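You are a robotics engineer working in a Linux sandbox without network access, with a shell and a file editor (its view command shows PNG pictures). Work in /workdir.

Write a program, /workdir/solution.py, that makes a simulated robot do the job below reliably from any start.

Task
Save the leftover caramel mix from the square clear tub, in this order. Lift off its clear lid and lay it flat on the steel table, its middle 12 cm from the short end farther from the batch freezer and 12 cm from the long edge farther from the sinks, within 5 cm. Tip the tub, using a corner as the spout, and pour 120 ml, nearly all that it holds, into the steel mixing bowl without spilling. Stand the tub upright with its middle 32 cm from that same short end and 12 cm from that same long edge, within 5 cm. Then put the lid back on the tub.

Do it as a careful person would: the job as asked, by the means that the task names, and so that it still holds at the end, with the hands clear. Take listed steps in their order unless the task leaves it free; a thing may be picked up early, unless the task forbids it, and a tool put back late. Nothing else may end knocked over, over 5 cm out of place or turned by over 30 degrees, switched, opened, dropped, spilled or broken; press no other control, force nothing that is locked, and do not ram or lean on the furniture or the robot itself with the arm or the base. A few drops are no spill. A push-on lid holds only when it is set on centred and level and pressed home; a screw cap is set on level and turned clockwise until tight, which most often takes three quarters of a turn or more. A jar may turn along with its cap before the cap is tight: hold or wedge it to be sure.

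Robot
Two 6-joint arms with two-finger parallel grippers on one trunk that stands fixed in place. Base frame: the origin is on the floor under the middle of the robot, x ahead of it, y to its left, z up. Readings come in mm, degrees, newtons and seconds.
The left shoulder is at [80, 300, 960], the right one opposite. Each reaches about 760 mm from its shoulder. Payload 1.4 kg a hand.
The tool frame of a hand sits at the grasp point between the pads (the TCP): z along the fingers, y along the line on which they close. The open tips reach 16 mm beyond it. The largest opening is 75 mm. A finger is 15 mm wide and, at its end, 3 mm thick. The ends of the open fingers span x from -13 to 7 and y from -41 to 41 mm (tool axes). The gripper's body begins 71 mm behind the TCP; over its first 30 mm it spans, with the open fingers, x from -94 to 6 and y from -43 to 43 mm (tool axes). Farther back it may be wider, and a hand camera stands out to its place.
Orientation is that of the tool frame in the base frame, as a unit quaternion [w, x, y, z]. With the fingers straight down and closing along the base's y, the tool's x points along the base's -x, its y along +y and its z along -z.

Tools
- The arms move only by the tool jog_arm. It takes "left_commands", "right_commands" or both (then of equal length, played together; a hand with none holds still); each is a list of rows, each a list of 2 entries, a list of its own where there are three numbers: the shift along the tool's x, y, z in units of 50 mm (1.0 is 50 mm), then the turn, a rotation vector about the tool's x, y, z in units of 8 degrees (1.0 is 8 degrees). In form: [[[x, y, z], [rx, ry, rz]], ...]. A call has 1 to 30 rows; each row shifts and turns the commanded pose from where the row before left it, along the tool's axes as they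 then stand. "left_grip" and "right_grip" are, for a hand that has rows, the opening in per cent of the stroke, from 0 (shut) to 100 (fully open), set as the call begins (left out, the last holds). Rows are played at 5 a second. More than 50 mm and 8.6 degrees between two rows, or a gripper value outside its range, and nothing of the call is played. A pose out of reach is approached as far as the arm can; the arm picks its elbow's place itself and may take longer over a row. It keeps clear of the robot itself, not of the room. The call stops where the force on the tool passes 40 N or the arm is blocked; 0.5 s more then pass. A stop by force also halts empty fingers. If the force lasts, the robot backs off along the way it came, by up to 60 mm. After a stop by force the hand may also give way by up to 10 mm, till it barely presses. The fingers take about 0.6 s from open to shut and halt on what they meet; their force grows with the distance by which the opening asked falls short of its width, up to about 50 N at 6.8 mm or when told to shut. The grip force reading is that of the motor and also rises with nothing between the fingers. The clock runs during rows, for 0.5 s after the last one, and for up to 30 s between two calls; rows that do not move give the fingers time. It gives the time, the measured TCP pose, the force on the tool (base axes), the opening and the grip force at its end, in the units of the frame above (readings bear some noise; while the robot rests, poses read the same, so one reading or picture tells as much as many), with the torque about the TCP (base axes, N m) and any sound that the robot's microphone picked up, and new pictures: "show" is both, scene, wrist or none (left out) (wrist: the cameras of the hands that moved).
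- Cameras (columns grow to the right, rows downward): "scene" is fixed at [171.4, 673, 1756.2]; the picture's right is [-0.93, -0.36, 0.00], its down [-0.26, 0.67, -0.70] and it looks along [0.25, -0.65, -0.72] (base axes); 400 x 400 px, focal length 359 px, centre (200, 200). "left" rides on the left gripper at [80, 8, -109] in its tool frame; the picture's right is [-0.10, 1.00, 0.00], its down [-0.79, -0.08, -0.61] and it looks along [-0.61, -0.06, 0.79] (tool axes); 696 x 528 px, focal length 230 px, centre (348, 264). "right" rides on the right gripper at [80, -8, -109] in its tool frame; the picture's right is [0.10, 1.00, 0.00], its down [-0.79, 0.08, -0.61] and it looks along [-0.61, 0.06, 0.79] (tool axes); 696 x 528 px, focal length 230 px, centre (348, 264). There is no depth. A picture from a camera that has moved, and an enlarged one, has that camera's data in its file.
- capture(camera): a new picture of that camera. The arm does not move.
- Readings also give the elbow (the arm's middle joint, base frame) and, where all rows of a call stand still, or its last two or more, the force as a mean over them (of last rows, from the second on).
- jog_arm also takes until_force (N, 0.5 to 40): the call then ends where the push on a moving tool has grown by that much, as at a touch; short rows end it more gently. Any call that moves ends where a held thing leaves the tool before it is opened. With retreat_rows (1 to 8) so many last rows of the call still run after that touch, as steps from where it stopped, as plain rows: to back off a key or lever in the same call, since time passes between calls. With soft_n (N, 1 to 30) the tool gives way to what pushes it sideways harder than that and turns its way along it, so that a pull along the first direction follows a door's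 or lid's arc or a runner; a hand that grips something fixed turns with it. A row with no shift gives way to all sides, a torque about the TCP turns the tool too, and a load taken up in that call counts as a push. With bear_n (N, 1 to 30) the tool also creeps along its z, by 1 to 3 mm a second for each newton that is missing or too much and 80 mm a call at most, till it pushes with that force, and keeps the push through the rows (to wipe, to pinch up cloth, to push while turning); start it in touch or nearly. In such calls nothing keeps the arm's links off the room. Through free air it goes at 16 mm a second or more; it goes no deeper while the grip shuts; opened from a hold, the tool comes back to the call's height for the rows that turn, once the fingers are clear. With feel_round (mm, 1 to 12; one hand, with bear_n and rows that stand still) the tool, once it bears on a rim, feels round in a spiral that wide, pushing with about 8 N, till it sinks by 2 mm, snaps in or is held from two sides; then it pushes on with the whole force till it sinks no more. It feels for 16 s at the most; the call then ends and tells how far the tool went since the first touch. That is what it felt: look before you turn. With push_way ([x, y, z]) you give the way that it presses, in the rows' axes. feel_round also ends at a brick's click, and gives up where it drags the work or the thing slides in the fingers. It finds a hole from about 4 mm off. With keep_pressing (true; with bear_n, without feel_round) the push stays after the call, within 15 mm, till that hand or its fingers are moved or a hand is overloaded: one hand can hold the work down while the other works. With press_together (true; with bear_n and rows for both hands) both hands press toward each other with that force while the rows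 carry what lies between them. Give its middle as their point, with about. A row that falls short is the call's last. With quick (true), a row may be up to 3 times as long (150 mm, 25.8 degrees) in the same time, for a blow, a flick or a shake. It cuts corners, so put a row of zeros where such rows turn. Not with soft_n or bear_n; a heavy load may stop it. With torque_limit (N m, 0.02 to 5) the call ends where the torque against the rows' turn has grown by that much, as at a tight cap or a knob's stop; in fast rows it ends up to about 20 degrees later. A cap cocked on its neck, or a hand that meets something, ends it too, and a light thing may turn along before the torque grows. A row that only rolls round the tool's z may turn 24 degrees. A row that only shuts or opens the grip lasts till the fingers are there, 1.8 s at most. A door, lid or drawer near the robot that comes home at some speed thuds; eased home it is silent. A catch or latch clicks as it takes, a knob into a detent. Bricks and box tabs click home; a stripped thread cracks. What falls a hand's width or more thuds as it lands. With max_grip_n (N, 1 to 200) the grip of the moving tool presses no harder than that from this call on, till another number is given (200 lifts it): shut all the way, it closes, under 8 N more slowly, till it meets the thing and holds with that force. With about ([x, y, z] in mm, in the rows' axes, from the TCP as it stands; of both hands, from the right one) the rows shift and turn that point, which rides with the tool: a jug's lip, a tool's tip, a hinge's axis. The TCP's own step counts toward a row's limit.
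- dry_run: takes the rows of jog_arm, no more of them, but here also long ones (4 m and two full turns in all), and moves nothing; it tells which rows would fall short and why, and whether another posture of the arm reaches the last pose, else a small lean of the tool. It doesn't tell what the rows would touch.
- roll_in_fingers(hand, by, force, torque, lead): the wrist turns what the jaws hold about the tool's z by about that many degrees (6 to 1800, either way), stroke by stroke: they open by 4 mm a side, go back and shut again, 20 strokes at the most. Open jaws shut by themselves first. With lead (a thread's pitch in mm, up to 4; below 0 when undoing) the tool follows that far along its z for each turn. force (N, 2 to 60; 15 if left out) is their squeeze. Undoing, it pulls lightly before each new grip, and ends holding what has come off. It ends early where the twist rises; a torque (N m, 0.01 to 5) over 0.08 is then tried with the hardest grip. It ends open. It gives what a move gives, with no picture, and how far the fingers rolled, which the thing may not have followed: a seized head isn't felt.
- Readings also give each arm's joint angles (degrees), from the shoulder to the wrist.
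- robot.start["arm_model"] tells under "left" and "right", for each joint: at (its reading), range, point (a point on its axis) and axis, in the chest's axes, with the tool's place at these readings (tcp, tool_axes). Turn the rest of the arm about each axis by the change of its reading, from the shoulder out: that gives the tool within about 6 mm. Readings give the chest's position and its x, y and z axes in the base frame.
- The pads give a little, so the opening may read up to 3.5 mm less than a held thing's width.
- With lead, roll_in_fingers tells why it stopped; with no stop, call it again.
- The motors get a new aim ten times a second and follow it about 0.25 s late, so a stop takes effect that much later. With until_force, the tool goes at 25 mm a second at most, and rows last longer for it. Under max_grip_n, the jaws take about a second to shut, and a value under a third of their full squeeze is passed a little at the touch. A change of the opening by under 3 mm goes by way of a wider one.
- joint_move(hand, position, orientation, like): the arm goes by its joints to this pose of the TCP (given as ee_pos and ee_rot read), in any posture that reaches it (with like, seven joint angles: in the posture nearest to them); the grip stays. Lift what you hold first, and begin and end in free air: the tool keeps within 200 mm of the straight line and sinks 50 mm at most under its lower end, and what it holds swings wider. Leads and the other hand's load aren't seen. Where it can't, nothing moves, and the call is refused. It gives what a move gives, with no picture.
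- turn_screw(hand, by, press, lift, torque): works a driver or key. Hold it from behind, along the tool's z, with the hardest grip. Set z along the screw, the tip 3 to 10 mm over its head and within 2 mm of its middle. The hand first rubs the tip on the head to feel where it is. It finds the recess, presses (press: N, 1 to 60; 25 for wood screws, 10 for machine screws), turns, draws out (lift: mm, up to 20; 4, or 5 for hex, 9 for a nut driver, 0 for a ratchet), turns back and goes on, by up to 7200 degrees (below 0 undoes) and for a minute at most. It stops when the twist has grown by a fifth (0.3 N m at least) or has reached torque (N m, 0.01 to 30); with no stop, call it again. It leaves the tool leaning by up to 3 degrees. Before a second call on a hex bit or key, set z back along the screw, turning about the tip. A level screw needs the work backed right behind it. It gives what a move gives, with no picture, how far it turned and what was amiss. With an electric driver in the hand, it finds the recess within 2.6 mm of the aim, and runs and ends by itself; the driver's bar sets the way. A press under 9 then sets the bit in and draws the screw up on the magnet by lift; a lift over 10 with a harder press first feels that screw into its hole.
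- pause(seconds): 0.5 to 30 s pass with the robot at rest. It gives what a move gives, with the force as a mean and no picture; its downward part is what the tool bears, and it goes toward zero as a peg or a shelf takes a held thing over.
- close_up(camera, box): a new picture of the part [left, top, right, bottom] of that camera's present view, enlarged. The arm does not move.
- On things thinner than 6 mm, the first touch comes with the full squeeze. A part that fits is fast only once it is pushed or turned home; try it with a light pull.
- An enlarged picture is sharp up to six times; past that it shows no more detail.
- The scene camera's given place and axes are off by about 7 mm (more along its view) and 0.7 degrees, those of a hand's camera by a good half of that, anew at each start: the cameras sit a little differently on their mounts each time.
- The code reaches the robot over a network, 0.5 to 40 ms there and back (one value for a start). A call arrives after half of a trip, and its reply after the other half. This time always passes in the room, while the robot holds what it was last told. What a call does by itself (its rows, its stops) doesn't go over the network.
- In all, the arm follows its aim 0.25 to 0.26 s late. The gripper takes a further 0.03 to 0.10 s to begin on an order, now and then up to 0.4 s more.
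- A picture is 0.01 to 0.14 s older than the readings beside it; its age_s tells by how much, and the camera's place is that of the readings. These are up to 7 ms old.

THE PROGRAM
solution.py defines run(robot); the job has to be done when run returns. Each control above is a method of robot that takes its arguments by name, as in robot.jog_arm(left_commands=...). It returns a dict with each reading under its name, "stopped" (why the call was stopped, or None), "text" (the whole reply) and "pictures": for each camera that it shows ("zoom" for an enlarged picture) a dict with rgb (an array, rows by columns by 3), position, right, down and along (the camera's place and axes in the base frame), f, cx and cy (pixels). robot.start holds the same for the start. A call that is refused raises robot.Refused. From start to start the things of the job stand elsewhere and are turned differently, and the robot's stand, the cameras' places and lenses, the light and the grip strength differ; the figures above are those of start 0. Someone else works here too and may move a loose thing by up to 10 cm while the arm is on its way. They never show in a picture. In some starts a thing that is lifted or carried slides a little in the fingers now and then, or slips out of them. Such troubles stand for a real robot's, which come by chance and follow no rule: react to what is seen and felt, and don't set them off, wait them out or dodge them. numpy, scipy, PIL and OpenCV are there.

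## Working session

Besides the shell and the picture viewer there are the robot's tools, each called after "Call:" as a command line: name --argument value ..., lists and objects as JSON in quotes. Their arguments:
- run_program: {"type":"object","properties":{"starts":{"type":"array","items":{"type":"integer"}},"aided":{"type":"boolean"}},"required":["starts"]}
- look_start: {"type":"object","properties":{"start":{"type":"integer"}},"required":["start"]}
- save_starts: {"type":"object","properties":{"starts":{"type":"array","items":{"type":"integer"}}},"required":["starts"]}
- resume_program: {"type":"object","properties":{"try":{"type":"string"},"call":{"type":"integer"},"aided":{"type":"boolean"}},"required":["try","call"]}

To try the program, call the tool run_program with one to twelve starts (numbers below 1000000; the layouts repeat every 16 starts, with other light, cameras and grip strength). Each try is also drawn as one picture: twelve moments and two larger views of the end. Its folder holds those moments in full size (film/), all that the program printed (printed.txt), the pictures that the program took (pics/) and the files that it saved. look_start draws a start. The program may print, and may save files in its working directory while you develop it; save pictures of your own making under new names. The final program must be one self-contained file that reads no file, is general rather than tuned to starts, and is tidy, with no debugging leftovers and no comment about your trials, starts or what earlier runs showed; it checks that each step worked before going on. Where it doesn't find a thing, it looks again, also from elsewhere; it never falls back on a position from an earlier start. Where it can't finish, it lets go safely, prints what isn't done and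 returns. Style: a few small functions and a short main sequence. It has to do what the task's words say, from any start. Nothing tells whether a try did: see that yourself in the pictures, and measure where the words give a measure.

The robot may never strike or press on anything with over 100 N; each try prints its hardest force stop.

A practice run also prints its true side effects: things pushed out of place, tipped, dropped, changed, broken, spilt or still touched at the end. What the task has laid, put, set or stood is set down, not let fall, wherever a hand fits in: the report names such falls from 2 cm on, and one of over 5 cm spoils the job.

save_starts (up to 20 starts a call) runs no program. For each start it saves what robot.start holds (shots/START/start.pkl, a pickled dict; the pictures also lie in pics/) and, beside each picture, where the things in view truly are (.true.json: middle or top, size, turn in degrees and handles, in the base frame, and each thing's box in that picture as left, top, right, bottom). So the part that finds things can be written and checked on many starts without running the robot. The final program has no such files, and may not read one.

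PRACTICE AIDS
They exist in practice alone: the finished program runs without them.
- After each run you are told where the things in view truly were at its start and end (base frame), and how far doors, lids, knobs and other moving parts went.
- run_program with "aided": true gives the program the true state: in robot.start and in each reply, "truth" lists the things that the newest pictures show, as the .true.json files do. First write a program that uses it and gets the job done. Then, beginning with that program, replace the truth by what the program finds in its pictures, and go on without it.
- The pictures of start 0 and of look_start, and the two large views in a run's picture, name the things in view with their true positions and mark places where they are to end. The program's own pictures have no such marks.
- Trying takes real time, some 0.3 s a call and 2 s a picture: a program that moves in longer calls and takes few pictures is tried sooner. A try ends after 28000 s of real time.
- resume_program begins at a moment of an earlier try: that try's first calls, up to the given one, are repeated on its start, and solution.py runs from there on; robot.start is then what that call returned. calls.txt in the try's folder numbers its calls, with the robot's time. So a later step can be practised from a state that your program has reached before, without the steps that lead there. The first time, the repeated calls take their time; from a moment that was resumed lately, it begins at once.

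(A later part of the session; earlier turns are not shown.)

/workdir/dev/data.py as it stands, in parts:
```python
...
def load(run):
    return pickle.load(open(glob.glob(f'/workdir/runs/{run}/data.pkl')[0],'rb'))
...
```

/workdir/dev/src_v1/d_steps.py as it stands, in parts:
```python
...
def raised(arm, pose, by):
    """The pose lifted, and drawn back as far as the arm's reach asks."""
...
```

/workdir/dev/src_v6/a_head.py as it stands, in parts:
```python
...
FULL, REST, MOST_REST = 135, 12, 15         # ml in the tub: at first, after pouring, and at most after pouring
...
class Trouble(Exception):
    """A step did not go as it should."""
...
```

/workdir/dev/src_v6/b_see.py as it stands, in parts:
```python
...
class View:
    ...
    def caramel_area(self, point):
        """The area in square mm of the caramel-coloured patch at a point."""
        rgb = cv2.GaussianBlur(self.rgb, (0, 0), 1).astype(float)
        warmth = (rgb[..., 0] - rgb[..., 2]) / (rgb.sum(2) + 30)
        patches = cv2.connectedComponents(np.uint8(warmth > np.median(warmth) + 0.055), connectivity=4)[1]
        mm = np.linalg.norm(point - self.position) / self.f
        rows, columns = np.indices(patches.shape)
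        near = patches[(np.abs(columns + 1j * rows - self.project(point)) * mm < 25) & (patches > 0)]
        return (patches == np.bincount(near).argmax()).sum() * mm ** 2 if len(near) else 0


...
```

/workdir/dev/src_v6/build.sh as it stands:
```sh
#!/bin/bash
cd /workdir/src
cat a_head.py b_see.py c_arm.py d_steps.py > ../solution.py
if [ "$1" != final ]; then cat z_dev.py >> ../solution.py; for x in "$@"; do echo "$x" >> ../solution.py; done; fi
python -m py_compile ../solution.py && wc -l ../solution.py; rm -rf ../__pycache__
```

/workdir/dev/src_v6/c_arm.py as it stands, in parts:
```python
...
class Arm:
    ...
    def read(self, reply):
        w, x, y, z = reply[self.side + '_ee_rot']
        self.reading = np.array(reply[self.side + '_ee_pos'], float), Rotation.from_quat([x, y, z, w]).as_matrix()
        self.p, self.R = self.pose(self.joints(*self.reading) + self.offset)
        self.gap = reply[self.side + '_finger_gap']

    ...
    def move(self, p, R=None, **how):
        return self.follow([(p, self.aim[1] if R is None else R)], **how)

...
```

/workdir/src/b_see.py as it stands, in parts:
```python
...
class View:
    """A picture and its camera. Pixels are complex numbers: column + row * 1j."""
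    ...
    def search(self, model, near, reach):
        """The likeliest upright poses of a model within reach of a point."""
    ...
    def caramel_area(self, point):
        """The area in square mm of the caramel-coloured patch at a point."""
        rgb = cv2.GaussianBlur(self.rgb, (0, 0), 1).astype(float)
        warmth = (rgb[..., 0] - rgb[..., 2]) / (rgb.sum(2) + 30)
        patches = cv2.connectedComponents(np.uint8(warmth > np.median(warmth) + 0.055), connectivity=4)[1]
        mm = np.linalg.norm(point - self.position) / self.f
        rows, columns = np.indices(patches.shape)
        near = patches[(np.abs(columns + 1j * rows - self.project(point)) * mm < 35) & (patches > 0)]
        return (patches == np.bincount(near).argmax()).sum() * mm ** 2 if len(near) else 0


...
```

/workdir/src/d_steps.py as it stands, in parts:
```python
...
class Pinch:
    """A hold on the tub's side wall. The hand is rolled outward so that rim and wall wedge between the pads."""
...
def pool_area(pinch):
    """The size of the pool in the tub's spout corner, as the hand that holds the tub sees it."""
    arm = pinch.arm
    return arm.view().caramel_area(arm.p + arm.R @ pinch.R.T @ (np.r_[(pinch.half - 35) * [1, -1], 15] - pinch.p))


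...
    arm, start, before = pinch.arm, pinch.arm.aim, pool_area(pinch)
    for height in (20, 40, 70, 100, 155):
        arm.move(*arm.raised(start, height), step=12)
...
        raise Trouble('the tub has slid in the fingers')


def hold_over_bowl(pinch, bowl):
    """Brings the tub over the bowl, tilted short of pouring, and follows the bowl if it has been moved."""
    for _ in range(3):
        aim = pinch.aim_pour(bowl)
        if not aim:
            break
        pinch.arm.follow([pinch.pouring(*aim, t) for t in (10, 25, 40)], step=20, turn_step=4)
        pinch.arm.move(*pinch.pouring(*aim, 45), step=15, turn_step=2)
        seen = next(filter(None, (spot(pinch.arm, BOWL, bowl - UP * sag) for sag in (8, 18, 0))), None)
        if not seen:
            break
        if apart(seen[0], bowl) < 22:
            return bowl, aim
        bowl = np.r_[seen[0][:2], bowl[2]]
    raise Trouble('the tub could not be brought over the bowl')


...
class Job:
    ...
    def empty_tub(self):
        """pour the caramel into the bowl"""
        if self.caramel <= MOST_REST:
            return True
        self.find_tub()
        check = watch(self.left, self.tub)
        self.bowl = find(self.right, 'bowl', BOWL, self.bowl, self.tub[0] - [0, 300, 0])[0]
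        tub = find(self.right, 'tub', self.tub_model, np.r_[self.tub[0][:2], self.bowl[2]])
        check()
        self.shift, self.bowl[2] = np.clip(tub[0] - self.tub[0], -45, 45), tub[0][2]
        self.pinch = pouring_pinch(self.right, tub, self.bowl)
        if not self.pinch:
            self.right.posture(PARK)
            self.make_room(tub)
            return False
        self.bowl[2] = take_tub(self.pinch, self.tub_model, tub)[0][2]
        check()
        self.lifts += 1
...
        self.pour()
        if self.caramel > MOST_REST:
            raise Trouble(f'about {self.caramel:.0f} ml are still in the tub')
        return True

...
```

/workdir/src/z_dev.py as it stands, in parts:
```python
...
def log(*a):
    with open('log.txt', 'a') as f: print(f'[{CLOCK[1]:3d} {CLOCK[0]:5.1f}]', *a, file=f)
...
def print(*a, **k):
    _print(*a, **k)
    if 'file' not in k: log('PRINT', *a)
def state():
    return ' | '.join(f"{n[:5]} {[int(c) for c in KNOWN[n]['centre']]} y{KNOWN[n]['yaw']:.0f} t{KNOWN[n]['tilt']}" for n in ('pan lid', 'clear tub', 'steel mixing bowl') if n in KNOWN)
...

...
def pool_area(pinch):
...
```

Call:
run_program --starts '[920,801,805,712,614,521,903,917,711,713]' --aided true

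```text
start 920: the program ran to its end; ended at 379 s after 299 calls; force stops 0; side effects: none; picture: runs/089_start920/film.png
truly, at the start (base frame, mm): pan lid middle [614.0, 4.0, 996.0], turned 91.0 degrees; prep table front edge top [604.0, -135.0, 890.0], turned -90.0 degrees; clear tub middle [614.0, 4.0, 940.0], turned 91.0 degrees; steel mixing bowl middle [595.0, -320.0, 952.0], turned -87.0 degrees; ice cream scoop middle [775.0, 260.0, 903.0], turned -86.0 degrees
truly, at the end (base frame, mm): pan lid middle [607.0, 294.0, 899.0], turned -179.0 degrees; prep table front edge top [604.0, -135.0, 890.0], turned -90.0 degrees; clear tub middle [655.0, 37.0, 940.0], turned 148.0 degrees; steel mixing bowl middle [595.0, -320.0, 952.0], turned -87.0 degrees
truly, parts that move: kitchen scale tare button slides from 0 (shut) to 2 (open) mm: -0 at the start, -0 to -0 on the way, -0 at the end
Trouble: again
Trouble: again
Trouble: again
Trouble: again
Trouble: again
Traceback (most recent call last):
  File "solution.py", line 1021, in run
    try: _run(Spy(robot))
         ~~~~^^^^^^^^^^^^
  File "solution.py", line 945, in run
    while steps and job.attempt(steps[0]):
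                    ~~~~~~~~~~~^^^^^^^^^^
  File "solution.py", line 922, in attempt
    if step():
       ~~~~^^
  File "solution.py", line 1077, in empty_tub
    if not SLIDES: return _empty(job)
                          ~~~~~~^^^^^
  File "solution.py", line 877, in empty_tub
    lift_tub(self.pinch)
    ~~~~~~~~^^^^^^^^^^^^
  File "solution.py", line 1121, in lift_tub
    arm.withdraw(); raise SystemExit
                    ^^^^^^^^^^^^^^^^
SystemExit

start 801: the program ran to its end; ended at 354 s after 278 calls; force stops 0; side effects: none; picture: runs/089_start801/film.png
truly, at the start (base frame, mm): pan lid middle [594.0, 71.0, 996.0], turned -178.0 degrees; prep table front edge top [654.0, -85.0, 890.0], turned -90.0 degrees; clear tub middle [594.0, 71.0, 940.0], turned -178.0 degrees; steel mixing bowl middle [639.0, -260.0, 952.0], turned -83.0 degrees; ice cream scoop middle [825.0, 310.0, 903.0], turned -86.0 degrees
truly, at the end (base frame, mm): pan lid middle [639.0, 334.0, 899.0], turned 179.0 degrees; prep table front edge top [654.0, -85.0, 890.0], turned -90.0 degrees; clear tub middle [624.0, 79.0, 940.0], turned 176.0 degrees; steel mixing bowl middle [639.0, -260.0, 952.0], turned -83.0 degrees
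Trouble: again
Trouble: again
Trouble: again
Trouble: again
Trouble: again
Traceback (most recent call last):
  File "solution.py", line 1021, in run
    try: _run(Spy(robot))
         ~~~~^^^^^^^^^^^^
  File "solution.py", line 945, in run
    while steps and job.attempt(steps[0]):
                    ~~~~~~~~~~~^^^^^^^^^^
  File "solution.py", line 922, in attempt
    if step():
       ~~~~^^
  File "solution.py", line 1077, in empty_tub
    if not SLIDES: return _empty(job)
                          ~~~~~~^^^^^
  File "solution.py", line 877, in empty_tub
    lift_tub(self.pinch)
    ~~~~~~~~^^^^^^^^^^^^
  File "solution.py", line 1121, in lift_tub
    arm.withdraw(); raise SystemExit
                    ^^^^^^^^^^^^^^^^
SystemExit

start 805: the program ran to its end; ended at 330 s after 279 calls; force stops 0; side effects: none; picture: runs/089_start805/film.png
truly, at the start (base frame, mm): pan lid middle [558.0, 53.0, 996.0], turned 4.0 degrees; prep table front edge top [454.0, -135.0, 890.0], turned -90.0 degrees; clear tub middle [558.0, 53.0, 940.0], turned 4.0 degrees; steel mixing bowl middle [439.0, -251.0, 952.0], turned -7.0 degrees; ice cream scoop middle [625.0, 260.0, 903.0], turned -86.0 degrees
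truly, at the end (base frame, mm): pan lid middle [457.0, 295.0, 899.0], turned 0.0 degrees; prep table front edge top [454.0, -135.0, 890.0], turned -90.0 degrees; clear tub middle [586.0, 64.0, 940.0], turned 0.0 degrees; steel mixing bowl middle [439.0, -251.0, 952.0], turned -7.0 degrees
truly, parts that move: kitchen scale tare button slides from 0 (shut) to 2 (open) mm: -0 at the start, -0 to -0 on the way, -0 at the end
Trouble: again
Trouble: again
Trouble: again
Trouble: again
Trouble: again
Traceback (most recent call last):
  File "solution.py", line 1021, in run
    try: _run(Spy(robot))
         ~~~~^^^^^^^^^^^^
  File "solution.py", line 945, in run
    while steps and job.attempt(steps[0]):
                    ~~~~~~~~~~~^^^^^^^^^^
  File "solution.py", line 922, in attempt
    if step():
       ~~~~^^
  File "solution.py", line 1077, in empty_tub
    if not SLIDES: return _empty(job)
                          ~~~~~~^^^^^
  File "solution.py", line 877, in empty_tub
    lift_tub(self.pinch)
    ~~~~~~~~^^^^^^^^^^^^
  File "solution.py", line 1121, in lift_tub
    arm.withdraw(); raise SystemExit
                    ^^^^^^^^^^^^^^^^
SystemExit

start 712: the program ran to its end; ended at 369 s after 294 calls; force stops 0; side effects: none; picture: runs/089_start712/film.png
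truly, at the start (base frame, mm): pan lid middle [614.0, 4.0, 996.0], turned 91.0 degrees; prep table front edge top [604.0, -135.0, 890.0], turned -90.0 degrees; clear tub middle [614.0, 4.0, 940.0], turned 91.0 degrees; steel mixing bowl middle [595.0, -320.0, 952.0], turned -87.0 degrees; ice cream scoop middle [775.0, 260.0, 903.0], turned -86.0 degrees
truly, at the end (base frame, mm): pan lid middle [600.0, 295.0, 899.0], turned -180.0 degrees; prep table front edge top [604.0, -135.0, 890.0], turned -90.0 degrees; clear tub middle [645.0, -25.0, 940.0], turned 148.0 degrees; steel mixing bowl middle [595.0, -320.0, 952.0], turned -87.0 degrees
Trouble: again
Trouble: again
Trouble: again
Trouble: again
Trouble: the right hand lost what it held
Traceback (most recent call last):
  File "solution.py", line 1021, in run
    try: _run(Spy(robot))
         ~~~~^^^^^^^^^^^^
  File "solution.py", line 945, in run
    while steps and job.attempt(steps[0]):
                    ~~~~~~~~~~~^^^^^^^^^^
  File "solution.py", line 922, in attempt
    if step():
       ~~~~^^
  File "solution.py", line 1077, in empty_tub
    if not SLIDES: return _empty(job)
                          ~~~~~~^^^^^
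  File "solution.py", line 877, in empty_tub
    lift_tub(self.pinch)
    ~~~~~~~~^^^^^^^^^^^^
  File "solution.py", line 1121, in lift_tub
    arm.withdraw(); raise SystemExit
                    ^^^^^^^^^^^^^^^^
SystemExit

start 614: the program ran to its end; ended at 363 s after 300 calls; force stops 0; side effects: none; picture: runs/089_start614/film.png
truly, at the start (base frame, mm): pan lid middle [430.0, -33.0, 996.0], turned 172.0 degrees; prep table front edge top [454.0, -185.0, 890.0], turned -90.0 degrees; clear tub middle [430.0, -33.0, 940.0], turned 172.0 degrees; steel mixing bowl middle [442.0, -298.0, 952.0], turned -91.0 degrees; ice cream scoop middle [625.0, 210.0, 903.0], turned -86.0 degrees
truly, at the end (base frame, mm): pan lid middle [454.0, 247.0, 899.0], turned 179.0 degrees; prep table front edge top [454.0, -185.0, 890.0], turned -90.0 degrees; clear tub middle [437.0, 5.0, 940.0], turned 157.0 degrees; steel mixing bowl middle [442.0, -298.0, 952.0], turned -91.0 degrees
Trouble: again
Trouble: again
Trouble: again
Trouble: again
Trouble: again
Traceback (most recent call last):
  File "solution.py", line 1021, in run
    try: _run(Spy(robot))
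         ~~~~^^^^^^^^^^^^
  File "solution.py", line 945, in run
    while steps and job.attempt(steps[0]):
                    ~~~~~~~~~~~^^^^^^^^^^
  File "solution.py", line 922, in attempt
    if step():
       ~~~~^^
  File "solution.py", line 1077, in empty_tub
    if not SLIDES: return _empty(job)
                          ~~~~~~^^^^^
  File "solution.py", line 877, in empty_tub
    lift_tub(self.pinch)
    ~~~~~~~~^^^^^^^^^^^^
  File "solution.py", line 1121, in lift_tub
    arm.withdraw(); raise SystemExit
                    ^^^^^^^^^^^^^^^^
SystemExit

start 521: the program ran to its end; ended at 370 s after 307 calls; force stops 0; side effects: gastro tub tipped; spilled 56 ml or g; gastro tub doesn't lie flat; something was spilt; picture: runs/089_start521/film.png
truly, at the start (base frame, mm): pan lid middle [555.0, -7.0, 996.0], turned -174.0 degrees; prep table front edge top [504.0, -135.0, 890.0], turned -90.0 degrees; clear tub middle [555.0, -7.0, 940.0], turned -174.0 degrees; steel mixing bowl middle [495.0, -253.0, 952.0], turned 179.0 degrees; ice cream scoop middle [675.0, 260.0, 903.0], turned -86.0 degrees
truly, at the end (base frame, mm): pan lid middle [496.0, 290.0, 899.0], turned 180.0 degrees; prep table front edge top [504.0, -135.0, 890.0], turned -90.0 degrees; clear tub middle [547.0, 25.0, 960.0], turned 170.0 degrees; steel mixing bowl middle [495.0, -253.0, 952.0], turned 179.0 degrees
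truly, parts that move: kitchen scale tare button slides from 0 (shut) to 2 (open) mm: -0 at the start, -0 to -0 on the way, -0 at the end
Trouble: the right arm stopped: stopped in row 3 (right hand): the held thing left the tool; the commanded pose is now the measured one
Trouble: the tub was not found
Trouble: the tub was not found
Trouble: the tub was not found
Trouble: the tub was not found
Trouble: the tub was not found
Trouble: the tub was not found
Not done: pour; stand the tub at its place; put the lid back on the tub

start 903: the program ran to its end; ended at 328 s after 282 calls; force stops 0; side effects: none; picture: runs/089_start903/film.png
truly, at the start (base frame, mm): pan lid middle [452.0, 83.0, 996.0], turned 173.0 degrees; prep table front edge top [504.0, -85.0, 890.0], turned -90.0 degrees; clear tub middle [452.0, 83.0, 940.0], turned 173.0 degrees; steel mixing bowl middle [485.0, -267.0, 952.0], turned 95.0 degrees; ice cream scoop middle [675.0, 310.0, 903.0], turned -86.0 degrees
truly, at the end (base frame, mm): pan lid middle [503.0, 350.0, 899.0], turned 180.0 degrees; prep table front edge top [504.0, -85.0, 890.0], turned -90.0 degrees; clear tub middle [475.0, 112.0, 940.0], turned 168.0 degrees; steel mixing bowl middle [485.0, -267.0, 952.0], turned 95.0 degrees
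Trouble: again
Trouble: again
Trouble: again
Trouble: again
Trouble: again
Traceback (most recent call last):
  File "solution.py", line 1021, in run
    try: _run(Spy(robot))
         ~~~~^^^^^^^^^^^^
  File "solution.py", line 945, in run
    while steps and job.attempt(steps[0]):
                    ~~~~~~~~~~~^^^^^^^^^^
  File "solution.py", line 922, in attempt
    if step():
       ~~~~^^
  File "solution.py", line 1077, in empty_tub
    if not SLIDES: return _empty(job)
                          ~~~~~~^^^^^
  File "solution.py", line 877, in empty_tub
    lift_tub(self.pinch)
    ~~~~~~~~^^^^^^^^^^^^
  File "solution.py", line 1121, in lift_tub
    arm.withdraw(); raise SystemExit
                    ^^^^^^^^^^^^^^^^
SystemExit

start 917: the program ran to its end; ended at 333 s after 285 calls; force stops 0; side effects: none; picture: runs/089_start917/film.png
truly, at the start (base frame, mm): pan lid middle [558.0, 53.0, 996.0], turned 4.0 degrees; prep table front edge top [454.0, -135.0, 890.0], turned -90.0 degrees; clear tub middle [558.0, 53.0, 940.0], turned 4.0 degrees; steel mixing bowl middle [439.0, -251.0, 952.0], turned -7.0 degrees; ice cream scoop middle [625.0, 260.0, 903.0], turned -86.0 degrees
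truly, at the end (base frame, mm): pan lid middle [456.0, 295.0, 899.0], turned 0.0 degrees; prep table front edge top [454.0, -135.0, 890.0], turned -90.0 degrees; clear tub middle [584.0, 46.0, 940.0], turned 0.0 degrees; steel mixing bowl middle [480.0, -324.0, 952.0], turned -7.0 degrees
truly, parts that move: kitchen scale tare button slides from 0 (shut) to 2 (open) mm: -0 at the start, -0 to -0 on the way, -0 at the end
Trouble: again
Trouble: again
Trouble: again
Trouble: again
Trouble: again
Traceback (most recent call last):
  File "solution.py", line 1021, in run
    try: _run(Spy(robot))
         ~~~~^^^^^^^^^^^^
  File "solution.py", line 945, in run
    while steps and job.attempt(steps[0]):
                    ~~~~~~~~~~~^^^^^^^^^^
  File "solution.py", line 922, in attempt
    if step():
       ~~~~^^
  File "solution.py", line 1077, in empty_tub
    if not SLIDES: return _empty(job)
                          ~~~~~~^^^^^
  File "solution.py", line 877, in empty_tub
    lift_tub(self.pinch)
    ~~~~~~~~^^^^^^^^^^^^
  File "solution.py", line 1121, in lift_tub
    arm.withdraw(); raise SystemExit
                    ^^^^^^^^^^^^^^^^
SystemExit

start 711: the program ran to its end; ended at 328 s after 286 calls; force stops 0; side effects: none; picture: runs/089_start711/film.png
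truly, at the start (base frame, mm): pan lid middle [452.0, 83.0, 996.0], turned 173.0 degrees; prep table front edge top [504.0, -85.0, 890.0], turned -90.0 degrees; clear tub middle [452.0, 83.0, 940.0], turned 173.0 degrees; steel mixing bowl middle [485.0, -267.0, 952.0], turned 95.0 degrees; ice cream scoop middle [675.0, 310.0, 903.0], turned -86.0 degrees
truly, at the end (base frame, mm): pan lid middle [500.0, 350.0, 899.0], turned -180.0 degrees; prep table front edge top [504.0, -85.0, 890.0], turned -90.0 degrees; clear tub middle [468.0, 120.0, 940.0], turned 174.0 degrees; steel mixing bowl middle [485.0, -267.0, 952.0], turned 95.0 degrees
Trouble: again
Trouble: again
Trouble: again
Trouble: again
Trouble: again
Traceback (most recent call last):
  File "solution.py", line 1021, in run
    try: _run(Spy(robot))
         ~~~~^^^^^^^^^^^^
  File "solution.py", line 945, in run
    while steps and job.attempt(steps[0]):
                    ~~~~~~~~~~~^^^^^^^^^^
  File "solution.py", line 922, in attempt
    if step():
       ~~~~^^
  File "solution.py", line 1077, in empty_tub
    if not SLIDES: return _empty(job)
                          ~~~~~~^^^^^
  File "solution.py", line 877, in empty_tub
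    lift_tub(self.pinch)
    ~~~~~~~~^^^^^^^^^^^^
  File "solution.py", line 1121, in lift_tub
    arm.withdraw(); raise SystemExit
                    ^^^^^^^^^^^^^^^^
SystemExit

start 713: the program ran to its end; ended at 375 s after 300 calls; force stops 0; side effects: none; picture: runs/089_start713/film.png
truly, at the start (base frame, mm): pan lid middle [555.0, -7.0, 996.0], turned -174.0 degrees; prep table front edge top [504.0, -135.0, 890.0], turned -90.0 degrees; clear tub middle [555.0, -7.0, 940.0], turned -174.0 degrees; steel mixing bowl middle [495.0, -253.0, 952.0], turned 179.0 degrees; ice cream scoop middle [675.0, 260.0, 903.0], turned -86.0 degrees
truly, at the end (base frame, mm): pan lid middle [495.0, 297.0, 899.0], turned 180.0 degrees; prep table front edge top [504.0, -135.0, 890.0], turned -90.0 degrees; clear tub middle [565.0, 47.0, 940.0], turned 161.0 degrees; steel mixing bowl middle [495.0, -253.0, 952.0], turned 179.0 degrees
truly, parts that move: kitchen scale tare button slides from 0 (shut) to 2 (open) mm: -0 at the start, -0 to -0 on the way, -0 at the end
Trouble: again
Trouble: again
Trouble: again
Trouble: again
Trouble: again
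Traceback (most recent call last):
  File "solution.py", line 1021, in run
    try: _run(Spy(robot))
         ~~~~^^^^^^^^^^^^
  File "solution.py", line 945, in run
    while steps and job.attempt(steps[0]):
                    ~~~~~~~~~~~^^^^^^^^^^
  File "solution.py", line 922, in attempt
    if step():
       ~~~~^^
  File "solution.py", line 1077, in empty_tub
    if not SLIDES: return _empty(job)
                          ~~~~~~^^^^^
  File "solution.py", line 877, in empty_tub
    lift_tub(self.pinch)
    ~~~~~~~~^^^^^^^^^^^^
  File "solution.py", line 1121, in lift_tub
    arm.withdraw(); raise SystemExit
                    ^^^^^^^^^^^^^^^^
SystemExit
```

```bash
cd /workdir && cp dev/final_g.py solution.py; for d in runs/089_*; do echo $d; grep -h 'LIFT' $d/log.txt | sed -E 's/pan l[^|]*\| //; s/ \| steel[^t]*t[0-9]+//' | cut -c1-170; done
```

```text
runs/089_start521
[ 91 113.7] LIFT from clear [551, 30, 941] y167 t1 pinch [  8.  -60.8  72.6] gap 15.4
[ 96 118.3] LIFT lost at 100 the right arm stopped: stopped in row 3 (right hand): the held thing left the tool; the commanded pose is now the measured one clear [547, 25
runs/089_start614
[ 87 110.3] LIFT from clear [421, -26, 941] y157 t1 pinch [  8.  -60.8  72.6] gap 15.4
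[ 93 116.5] LIFT dgap -0.1 area 20814 ratio 1.04 clear [418, -25, 1100] y158 t2 [1046.0, 1153.0]
[125 155.4] LIFT from clear [427, -19, 941] y157 t1 pinch [  8.  -60.8  72.6] gap 15.4
[131 161.7] LIFT dgap -0.1 area 21245 ratio 1.08 clear [423, -19, 1098] y157 t2 [1046.0, 1151.0]
[164 201.7] LIFT from clear [429, -15, 941] y157 t1 pinch [  8.  -60.8  72.6] gap 15.4
[170 207.8] LIFT dgap 0.0 area 20795 ratio 1.06 clear [424, -15, 1098] y158 t2 [1044.0, 1152.0]
[202 246.8] LIFT from clear [431, -11, 941] y158 t1 pinch [  8.  -60.8  72.6] gap 15.5
[208 253.2] LIFT dgap 0.0 area 21773 ratio 1.03 clear [426, -9, 1098] y158 t2 [1045.0, 1151.0]
[241 293.2] LIFT from clear [433, -6, 941] y158 t1 pinch [  8.  -60.8  72.6] gap 15.4
[247 299.4] LIFT dgap -0.1 area 21354 ratio 1.01 clear [429, -5, 1102] y158 t2 [1048.0, 1156.0]
[280 339.3] LIFT from clear [435, -2, 941] y157 t1 pinch [  8.  -60.8  72.6] gap 15.5
[286 345.5] LIFT dgap 0.0 area 19834 ratio 1.06 clear [430, -2, 1103] y157 t2 [1050.0, 1156.0]
runs/089_start711
[ 65  75.2] LIFT from clear [452, 84, 941] y173 t1 pinch [  8.  -60.8  72.6] gap 15.3
[ 71  81.2] LIFT dgap -0.1 area 22207 ratio 1.00 clear [448, 86, 1104] y173 t2 [1050.0, 1159.0]
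[104 120.1] LIFT from clear [452, 90, 941] y174 t1 pinch [  8.  -60.8  72.6] gap 15.4
[110 126.1] LIFT dgap 0.0 area 22126 ratio 0.99 clear [445, 91, 1106] y174 t2 [1052.0, 1161.0]
[145 166.6] LIFT from clear [455, 96, 940] y174 t1 pinch [  8.  -60.8  72.6] gap 15.4
[151 172.6] LIFT dgap -0.1 area 21951 ratio 1.02 clear [449, 95, 1109] y174 t3 [1054.0, 1164.0]
[182 210.7] LIFT from clear [461, 101, 941] y173 t1 pinch [  8.  -60.8  72.6] gap 15.5
[188 216.9] LIFT dgap -0.1 area 22639 ratio 0.98 clear [456, 103, 1109] y174 t3 [1054.0, 1164.0]
[222 256.8] LIFT from clear [463, 108, 941] y173 t1 pinch [  8.  -60.8  72.6] gap 15.1
[228 262.7] LIFT dgap -0.1 area 22410 ratio 1.02 clear [458, 110, 1109] y174 t2 [1055.0, 1162.0]
[264 304.2] LIFT from clear [465, 114, 940] y174 t1 pinch [  8.  -60.8  72.6] gap 15.3
[270 310.1] LIFT dgap 0.1 area 22817 ratio 0.98 clear [460, 117, 1106] y174 t3 [1051.0, 1162.0]
runs/089_start712
[ 89 114.4] LIFT from clear [616, -2, 942] y144 t2 pinch [  8.  -60.8  72.6] gap 15.2
[ 95 120.5] LIFT dgap 0.0 area 23588 ratio 1.04 clear [578, 1, 1082] y144 t1 [1031.0, 1134.0]
[128 162.5] LIFT from clear [616, 4, 942] y145 t2 pinch [  8.  -60.8  72.6] gap 15.4
[134 169.0] LIFT dgap 0.0 area 23458 ratio 1.01 clear [566, 7, 1088] y145 t1 [1036.0, 1140.0]
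[167 210.9] LIFT from clear [617, 7, 940] y145 t1 pinch [  8.  -60.8  72.6] gap 15.4
[173 217.2] LIFT dgap 0.4 area 22597 ratio 0.96 clear [572, 10, 1071] y144 t3 [1016.0, 1126.0]
[205 258.7] LIFT from clear [623, 13, 942] y144 t2 pinch [  8.  -60.8  72.6] gap 15.4
[211 265.1] LIFT dgap 0.0 area 23492 ratio 1.05 clear [566, 18, 1080] y144 t1 [1028.0, 1131.0]
[244 307.3] LIFT from clear [627, 18, 942] y144 t2 pinch [  8.  -60.8  72.6] gap 15.3
[249 312.2] LIFT lost at 100 the right hand lost what it held clear [640, -29, 942] y148 t2
[274 345.4] LIFT from clear [641, -29, 942] y148 t2 pinch [  8.  -60.8  72.6] gap 15.0
[280 351.4] LIFT dgap 0.1 area 21943 ratio 1.04 clear [620, -28, 1089] y148 t1 [1038.0, 1141.0]
runs/089_start713
[ 91 117.4] LIFT from clear [553, 28, 940] y159 t0 pinch [  8.  -60.8  72.6] gap 15.2
[ 97 123.5] LIFT dgap 0.0 area 20789 ratio 1.07 clear [544, 28, 1100] y160 t1 [1049.0, 1150.0]
[127 162.5] LIFT from clear [551, 30, 940] y160 t1 pinch [  8.  -60.8  72.6] gap 15.3
[133 169.8] LIFT dgap 0.4 area 20921 ratio 0.00 clear [546, 25, 1082] y162 t8 [1018.0, 1146.0]
[163 208.5] LIFT from clear [559, 33, 940] y160 t0 pinch [  8.  -60.8  72.6] gap 15.2
[169 214.8] LIFT dgap 0.0 area 21101 ratio 1.03 clear [550, 32, 1104] y160 t1 [1052.0, 1156.0]
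[204 257.8] LIFT from clear [561, 37, 941] y160 t1 pinch [  8.  -60.8  72.6] gap 15.2
[210 263.9] LIFT dgap -0.1 area 21170 ratio 1.06 clear [555, 35, 1107] y161 t2 [1052.0, 1162.0]
[243 305.1] LIFT from clear [567, 40, 940] y160 t0 pinch [  8.  -60.8  72.6] gap 15.3
[249 311.1] LIFT dgap 0.0 area 21096 ratio 1.06 clear [550, 37, 1104] y160 t1 [1053.0, 1155.0]
[282 352.3] LIFT from clear [566, 44, 941] y160 t1 pinch [  8.  -60.8  72.6] gap 15.5
[288 358.5] LIFT dgap -0.1 area 20637 ratio 1.04 clear [549, 44, 1101] y161 t2 [1048.0, 1155.0]
runs/089_start801
[ 68  84.7] LIFT from clear [596, 66, 941] y-180 t1 pinch [  8.  -60.8  72.6] gap 15.6
[ 74  91.0] LIFT dgap -0.1 area 22917 ratio 1.02 clear [558, 68, 1071] y-180 t3 [1017.0, 1125.0]
[107 133.3] LIFT from clear [597, 66, 941] y-180 t1 pinch [  8.  -60.8  72.6] gap 15.4
[113 139.8] LIFT dgap 0.5 area 22549 ratio 0.94 clear [562, 68, 1064] y179 t3 [1008.0, 1120.0]
[144 180.8] LIFT from clear [606, 68, 942] y177 t2 pinch [  8.  -60.8  72.6] gap 15.5
[150 187.4] LIFT dgap 0.0 area 23039 ratio 1.03 clear [557, 69, 1078] y178 t2 [1023.0, 1133.0]
[183 231.1] LIFT from clear [609, 70, 941] y177 t1 pinch [  8.  -60.8  72.6] gap 15.3
[189 237.4] LIFT dgap -0.1 area 23157 ratio 0.99 clear [556, 71, 1098] y177 t1 [1046.0, 1150.0]
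[222 280.8] LIFT from clear [612, 72, 942] y176 t2 pinch [  8.  -60.8  72.6] gap 15.2
[228 287.4] LIFT dgap 0.0 area 22755 ratio 1.05 clear [552, 74, 1073] y177 t2 [1020.0, 1127.0]
[259 329.8] LIFT from clear [618, 74, 941] y175 t1 pinch [  8.  -60.8  72.6] gap 15.3
[265 336.5] LIFT dgap 0.1 area 22958 ratio 0.98 clear [558, 75, 1089] y176 t2 [1036.0, 1142.0]
runs/089_start805
[ 64  76.4] LIFT from clear [558, 52, 941] y4 t1 pinch [  8.  -60.8  72.6] gap 15.4
[ 70  82.4] LIFT dgap -0.1 area 21291 ratio 1.01 clear [555, 50, 1109] y3 t2 [1056.0, 1162.0]
[106 124.2] LIFT from clear [559, 52, 940] y3 t1 pinch [  8.  -60.8  72.6] gap 15.4
[112 130.2] LIFT dgap 0.0 area 21676 ratio 1.02 clear [556, 52, 1112] y3 t2 [1058.0, 1167.0]
[148 171.9] LIFT from clear [561, 54, 941] y3 t1 pinch [  8.  -60.8  72.6] gap 15.2
[154 177.9] LIFT dgap 0.8 area 21470 ratio 0.87 clear [562, 51, 1090] y3 t9 [1023.0, 1157.0]
[184 215.4] LIFT from clear [575, 60, 941] y0 t1 pinch [  8.  -60.8  72.6] gap 15.4
[190 221.5] LIFT dgap 0.0 area 21815 ratio 1.01 clear [556, 62, 1092] y0 t3 [1038.0, 1147.0]
[220 259.4] LIFT from clear [583, 57, 940] y0 t0 pinch [  8.  -60.8  72.6] gap 15.4
[226 265.6] LIFT dgap -0.1 area 21438 ratio 1.04 clear [555, 60, 1076] y0 t2 [1023.0, 1129.0]
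[259 305.9] LIFT from clear [586, 61, 940] y0 t0 pinch [  8.  -60.8  72.6] gap 15.4
[265 312.2] LIFT dgap 0.0 area 21880 ratio 1.01 clear [557, 65, 1078] y0 t2 [1025.0, 1130.0]
runs/089_start903
[ 65  76.0] LIFT from clear [454, 83, 941] y171 t1 pinch [  8.  -60.8  72.6] gap 15.5
[ 71  82.0] LIFT dgap -0.1 area 22032 ratio 1.01 clear [447, 82, 1104] y172 t3 [1048.0, 1159.0]
[106 122.9] LIFT from clear [460, 89, 941] y171 t1 pinch [  8.  -60.8  72.6] gap 15.4
[112 128.8] LIFT dgap 0.5 area 22137 ratio 0.95 clear [453, 89, 1098] y171 t3 [1044.0, 1153.0]
[142 166.2] LIFT from clear [465, 93, 941] y168 t1 pinch [  8.  -60.8  72.6] gap 15.5
[148 172.2] LIFT dgap -0.4 area 22103 ratio 0.95 clear [460, 93, 1097] y169 t5 [1039.0, 1154.0]
[179 210.0] LIFT from clear [470, 97, 942] y168 t2 pinch [  8.  -60.8  72.6] gap 15.2
[185 216.1] LIFT dgap -0.1 area 22122 ratio 1.03 clear [464, 99, 1103] y169 t2 [1048.0, 1157.0]
[220 257.1] LIFT from clear [473, 103, 941] y167 t1 pinch [  8.  -60.8  72.6] gap 15.5
[226 263.0] LIFT dgap -0.1 area 21907 ratio 1.04 clear [467, 104, 1102] y168 t2 [1049.0, 1156.0]
[259 302.4] LIFT from clear [473, 106, 941] y168 t1 pinch [  8.  -60.8  72.6] gap 15.2
[265 308.5] LIFT dgap -0.1 area 22126 ratio 1.02 clear [465, 106, 1104] y169 t2 [1049.0, 1158.0]
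runs/089_start917
[ 63  75.5] LIFT from clear [559, 46, 940] y3 t0 pinch [  8.  -60.8  72.6] gap 15.6
[ 69  81.3] LIFT dgap 0.0 area 22090 ratio 1.01 clear [557, 44, 1109] y2 t3 [1052.0, 1165.0]
[104 122.5] LIFT from clear [566, 46, 941] y3 t1 pinch [  8.  -60.8  72.6] gap 15.4
[110 128.4] LIFT dgap -0.1 area 23178 ratio 1.01 clear [563, 44, 1109] y3 t2 [1056.0, 1162.0]
[143 168.2] LIFT from clear [570, 44, 940] y2 t0 pinch [  8.  -60.8  72.6] gap 15.4
[149 174.2] LIFT dgap -0.1 area 22173 ratio 1.01 clear [568, 40, 1105] y1 t2 [1051.0, 1158.0]
[184 215.7] LIFT from clear [574, 42, 940] y1 t0 pinch [  8.  -60.8  72.6] gap 15.6
[190 221.8] LIFT dgap 0.0 area 22399 ratio 1.00 clear [571, 40, 1105] y1 t1 [1052.0, 1157.0]
[225 263.1] LIFT from clear [574, 40, 940] y1 t0 pinch [  8.  -60.8  72.6] gap 15.5
[231 269.3] LIFT dgap 0.0 area 22656 ratio 1.01 clear [571, 38, 1107] y1 t3 [1052.0, 1161.0]
[267 311.4] LIFT from clear [581, 46, 940] y1 t0 pinch [  8.  -60.8  72.6] gap 15.5
[273 317.3] LIFT dgap -0.1 area 22029 ratio 1.02 clear [569, 44, 1109] y1 t3 [1054.0, 1165.0]
runs/089_start920
[ 63  78.8] LIFT from clear [628, -1, 941] y133 t1 pinch [  8.  -61.2  76.8] gap 15.9
[ 69  85.3] LIFT dgap -0.2 area 18396 ratio 0.00 clear [545, 1, 1056] y135 t9 [993.0, 1119.0]
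[106 130.1] LIFT from clear [639, 10, 940] y134 t0 pinch [ 10.  -62.8  81.6] gap 15.7
[112 136.5] LIFT dgap -0.1 area 15998 ratio 0.99 clear [557, 12, 1089] y135 t1 [1038.0, 1141.0]
[145 178.9] LIFT from clear [643, 17, 940] y135 t0 pinch [ 10.  -62.8  81.6] gap 15.9
[151 185.8] LIFT dgap -0.1 area 16037 ratio 1.01 clear [548, 19, 1082] y136 t2 [1028.0, 1135.0]
[204 259.6] LIFT from clear [645, 21, 941] y149 t1 pinch [  8.  -60.8  72.6] gap 15.7
[210 266.1] LIFT dgap 0.0 area 21407 ratio 1.01 clear [571, 23, 1093] y149 t1 [1041.0, 1145.0]
[243 308.0] LIFT from clear [648, 27, 940] y149 t0 pinch [  8.  -60.8  72.6] gap 15.4
[249 314.4] LIFT dgap 0.7 area 21200 ratio 0.90 clear [557, 29, 1079] y149 t4 [1021.0, 1136.0]
[279 354.0] LIFT from clear [655, 31, 941] y147 t1 pinch [  8.  -60.8  72.6] gap 15.2
[285 360.8] LIFT dgap -0.1 area 22017 ratio 1.02 clear [553, 35, 1094] y147 t1 [1042.0, 1146.0]
```

```bash
cd /workdir && python3 - <<'E'
p='src/d_steps.py'; s=open(p).read()
old=s[s.index("def lift_tub(pinch):"):s.index("def hold_over_bowl")]
new='''def lift_tub(pinch, full):
    """Raises the tub above the bowl. The pool of a full tub runs out of view if the tub turns in the fingers."""
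    arm, start, before = pinch.arm, pinch.arm.aim, pool_area(pinch)
    for height in (20, 40, 70, 100, 155):
        arm.move(*arm.raised(start, height), step=12)
    if full and pool_area(pinch) < 0.88 * before:
        raise Trouble('the tub has slid in the fingers')


'''
s=s.replace(old,new).replace("lift_tub(self.pinch)","lift_tub(self.pinch, self.caramel == FULL)")
s=s.replace('"""The size of the caramel\'s pool as the holding hand sees it, through the tub\'s spout corner."""','"""The size of the pool in the tub\'s spout corner, as the hand that holds the tub sees it."""')
open(p,'w').write(s)
p='src/b_see.py'; s=open(p).read()
assert '* mm < 25)' in s
open(p,'w').write(s.replace('* mm < 25)','* mm < 35)'))
p='src/z_dev.py'; s=open(p).read()
s=s[:s.index("\nLIFTS = 0")]+'''
_pool = pool_area
def pool_area(pinch):
    a = _pool(pinch); log(f'AREA {a:.0f} dgap {pinch.arm.gap - pinch.arm.width:.1f}', state()); return a
'''
open(p,'w').write(s)
E
cd dev; cat > t61.py <<'E'
exec(open('off.py').read())
import json,re
from PIL import Image
def pv(f):
    return View(dict(json.load(open(f[:-3]+'json')),rgb=np.array(Image.open(f).convert('RGB'))))
eyeR=np.array([[0.10,1,0],[-0.79,0.08,-0.61],[-0.61,0.06,0.79]]).T
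def area(f,kind=(55,30,8,24)):
    v=pv(f); v.position=np.array([80,-8,-109.]); v.axes=eyeR
    c=Pinch(None,-1,0,kind); return v.caramel_area(c.R.T@(np.r_[(c.half-35)*[1,-1],15]-c.p))
for d in sorted(glob.glob('/workdir/runs/089_*')):
    L=[l for l in open(d+'/log.txt') if 'LIFT' in l]
    fs=[f for f in sorted(glob.glob(d+'/pics/*_right.png')) if int(f.split('/')[-1][:3])>40]
    A=[area(f) for f in fs]
    print(d[-3:],[f'{A[k+1]/max(A[k],1):.2f}' for k in range(0,len(A)-1,2)],[re.search(r'clear[^|]* t(\d+)',l)[1] for l in L if 'from' not in l])
print(area('/workdir/runs/081_start920/pics/153_right.png')/area('/workdir/runs/084_start920/pics/147_right.png'))
for n in (155,166,177,188): print(n,FULL*(area(f'/workdir/runs/080_start920/pics/{n}_right.png')/7450)**1.4)
for d in sorted(glob.glob('/workdir/runs/079_*')+glob.glob('/workdir/runs/080_*')):
    print(d[-3:],[round(FULL*(area(f)/7450)**1.4) for f in sorted(glob.glob(d+'/pics/*_right.png')) if int(f.split('/')[-1][:3])>40])
E
python3 t61.py; cd ..; src/build.sh "PEEK = True"
```

```text
521 ['0.00'] ['78']
614 ['1.04', '1.08', '1.06', '1.03', '1.01', '1.06'] ['2', '2', '2', '2', '2', '2']
711 ['1.00', '1.00', '1.02', '0.97', '1.02', '0.98'] ['2', '2', '3', '3', '2', '3']
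712 ['1.03', '1.01', '0.96', '1.05', '0.00', '1.04'] ['1', '1', '3', '1', '2', '1']
713 ['1.07', '0.85', '1.03', '1.06', '1.07', '1.04'] ['1', '8', '1', '2', '1', '2']
801 ['1.02', '0.95', '1.03', '1.00', '1.05', '0.99'] ['3', '3', '2', '1', '2', '2']
805 ['1.01', '1.02', '0.87', '1.02', '1.05', '1.01'] ['2', '2', '9', '3', '2', '2']
903 ['1.01', '0.96', '0.95', '1.03', '1.04', '1.02'] ['3', '3', '5', '2', '2', '2']
917 ['1.01', '1.01', '1.02', '1.00', '1.01', '1.02'] ['3', '2', '2', '1', '3', '3']
920 ['0.00', '0.99', '1.01', '1.01', '0.91', '1.02'] ['9', '1', '2', '1', '4', '1']
0.003810370558536818
155 282.8141575517209
166 453.98385130065446
177 123.08590443304485
188 42.64608468710796
900 [10]
901 [10]
902 [9]
903 [52, 16, 14]
904 [25, 18, 14]
905 [22, 13]
906 [12]
907 [9]
908 [20, 18, 12]
909 [18, 12]
910 [132, 13]
911 [14]
912 [17, 18, 12]
913 [8]
914 [25, 15, 12]
915 [22, 13]
916 [12]
917 [16, 13]
918 [12]
919 [20, 12]
920 [283, 454, 123, 43]
921 [11]
922 [19, 11]
923 [10]
1106 ../solution.py
```

Call:
run_program --starts '[913,929,945,961,977,993]' --aided true

```text
start 913: the program ran to its end; ended at 199 s after 158 calls; force stops 0; side effects: none; picture: runs/090_start913/film.png
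truly, at the start (base frame, mm): pan lid middle [594.0, 71.0, 996.0], turned -178.0 degrees; prep table front edge top [654.0, -85.0, 890.0], turned -90.0 degrees; clear tub middle [594.0, 71.0, 940.0], turned -178.0 degrees; steel mixing bowl middle [639.0, -260.0, 952.0], turned -83.0 degrees; ice cream scoop middle [825.0, 310.0, 903.0], turned -86.0 degrees
truly, at the end (base frame, mm): pan lid middle [622.0, 123.0, 996.0], turned 166.0 degrees; prep table front edge top [654.0, -85.0, 890.0], turned -90.0 degrees; clear tub middle [621.0, 125.0, 940.0], turned 166.0 degrees; steel mixing bowl middle [639.0, -260.0, 952.0], turned -83.0 degrees
Done.

start 929: the program ran to its end; ended at 284 s after 220 calls; force stops 0; side effects: none; picture: runs/090_start929/film.png
truly, at the start (base frame, mm): pan lid middle [594.0, 71.0, 996.0], turned -178.0 degrees; prep table front edge top [654.0, -85.0, 890.0], turned -90.0 degrees; clear tub middle [594.0, 71.0, 940.0], turned -178.0 degrees; steel mixing bowl middle [639.0, -260.0, 952.0], turned -83.0 degrees; ice cream scoop middle [825.0, 310.0, 903.0], turned -86.0 degrees
truly, at the end (base frame, mm): pan lid middle [643.0, 133.0, 996.0], turned 165.0 degrees; prep table front edge top [654.0, -85.0, 890.0], turned -90.0 degrees; clear tub middle [641.0, 133.0, 940.0], turned 165.0 degrees; steel mixing bowl middle [639.0, -260.0, 952.0], turned -83.0 degrees
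truly, parts that move: kitchen scale tare button slides from 0 (shut) to 2 (open) mm: -0 at the start, -0 to -0 on the way, -0 at the end
Trouble: the right hand lost what it held
Done.

start 945: the program ran to its end; ended at 189 s after 149 calls; force stops 0; side effects: none; picture: runs/090_start945/film.png
truly, at the start (base frame, mm): pan lid middle [594.0, 71.0, 996.0], turned -178.0 degrees; prep table front edge top [654.0, -85.0, 890.0], turned -90.0 degrees; clear tub middle [594.0, 71.0, 940.0], turned -178.0 degrees; steel mixing bowl middle [639.0, -260.0, 952.0], turned -83.0 degrees; ice cream scoop middle [825.0, 310.0, 903.0], turned -86.0 degrees
truly, at the end (base frame, mm): pan lid middle [626.0, 123.0, 996.0], turned 163.0 degrees; prep table front edge top [654.0, -85.0, 890.0], turned -90.0 degrees; clear tub middle [625.0, 124.0, 940.0], turned 163.0 degrees; steel mixing bowl middle [639.0, -260.0, 952.0], turned -83.0 degrees
truly, parts that move: kitchen scale tare button slides from 0 (shut) to 2 (open) mm: -0 at the start, -0 to -0 on the way, -0 at the end
Done.

start 961: the program ran to its end; ended at 205 s after 160 calls; force stops 0; side effects: none; picture: runs/090_start961/film.png
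truly, at the start (base frame, mm): pan lid middle [594.0, 71.0, 996.0], turned -178.0 degrees; prep table front edge top [654.0, -85.0, 890.0], turned -90.0 degrees; clear tub middle [594.0, 71.0, 940.0], turned -178.0 degrees; steel mixing bowl middle [639.0, -260.0, 952.0], turned -83.0 degrees; ice cream scoop middle [825.0, 310.0, 903.0], turned -86.0 degrees
truly, at the end (base frame, mm): pan lid middle [637.0, 133.0, 996.0], turned 164.0 degrees; prep table front edge top [654.0, -85.0, 890.0], turned -90.0 degrees; clear tub middle [637.0, 135.0, 940.0], turned 164.0 degrees; steel mixing bowl middle [639.0, -260.0, 952.0], turned -83.0 degrees
truly, parts that move: kitchen scale tare button slides from 0 (shut) to 2 (open) mm: -0 at the start, -0 to -0 on the way, -0 at the end
Done.

start 977: the program ran to its end; ended at 187 s after 148 calls; force stops 0; side effects: none; picture: runs/090_start977/film.png
truly, at the start (base frame, mm): pan lid middle [594.0, 71.0, 996.0], turned -178.0 degrees; prep table front edge top [654.0, -85.0, 890.0], turned -90.0 degrees; clear tub middle [594.0, 71.0, 940.0], turned -178.0 degrees; steel mixing bowl middle [639.0, -260.0, 952.0], turned -83.0 degrees; ice cream scoop middle [825.0, 310.0, 903.0], turned -86.0 degrees
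truly, at the end (base frame, mm): pan lid middle [623.0, 132.0, 996.0], turned 170.0 degrees; prep table front edge top [654.0, -85.0, 890.0], turned -90.0 degrees; clear tub middle [622.0, 131.0, 940.0], turned 170.0 degrees; steel mixing bowl middle [639.0, -260.0, 952.0], turned -83.0 degrees
Done.

start 993: the program ran to its end; ended at 266 s after 210 calls; force stops 0; side effects: gastro tub lid is still touched; picture: runs/090_start993/film.png
truly, at the start (base frame, mm): pan lid middle [594.0, 71.0, 996.0], turned -178.0 degrees; prep table front edge top [654.0, -85.0, 890.0], turned -90.0 degrees; clear tub middle [594.0, 71.0, 940.0], turned -178.0 degrees; steel mixing bowl middle [639.0, -260.0, 952.0], turned -83.0 degrees; ice cream scoop middle [825.0, 310.0, 903.0], turned -86.0 degrees
truly, at the end (base frame, mm): pan lid middle [586.0, 138.0, 1008.0], turned 158.0 degrees; prep table front edge top [654.0, -85.0, 890.0], turned -90.0 degrees; clear tub middle [639.0, 133.0, 940.0], turned 165.0 degrees; steel mixing bowl middle [639.0, -260.0, 952.0], turned -83.0 degrees; ice cream scoop middle [825.0, 310.0, 903.0], turned -86.0 degrees; funnel middle [950.0, 230.0, 952.0], turned -90.0 degrees; whisk middle [950.0, -30.0, 917.0], turned -87.0 degrees
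truly, parts that move: kitchen scale tare button slides from 0 (shut) to 2 (open) mm: -0 at the start, -0 to -0 on the way, -0 at the end
Trouble: the left hand cannot reach [ 630.  124. 1036.]
Trouble while withdrawing: the left hand cannot reach [ 638.  121. 1027.]
Trouble while withdrawing: the left hand cannot reach [ 638.  121. 1027.]
Trouble while withdrawing: the left hand cannot reach [ 638.  121. 1027.]
Trouble while withdrawing: the left hand cannot reach [ 638.  121. 1027.]
Trouble while withdrawing: the left hand cannot reach [ 638.  121. 1027.]
Trouble while withdrawing: the left hand cannot reach [ 638.  121. 1027.]
Not done: put the lid back on the tub
```

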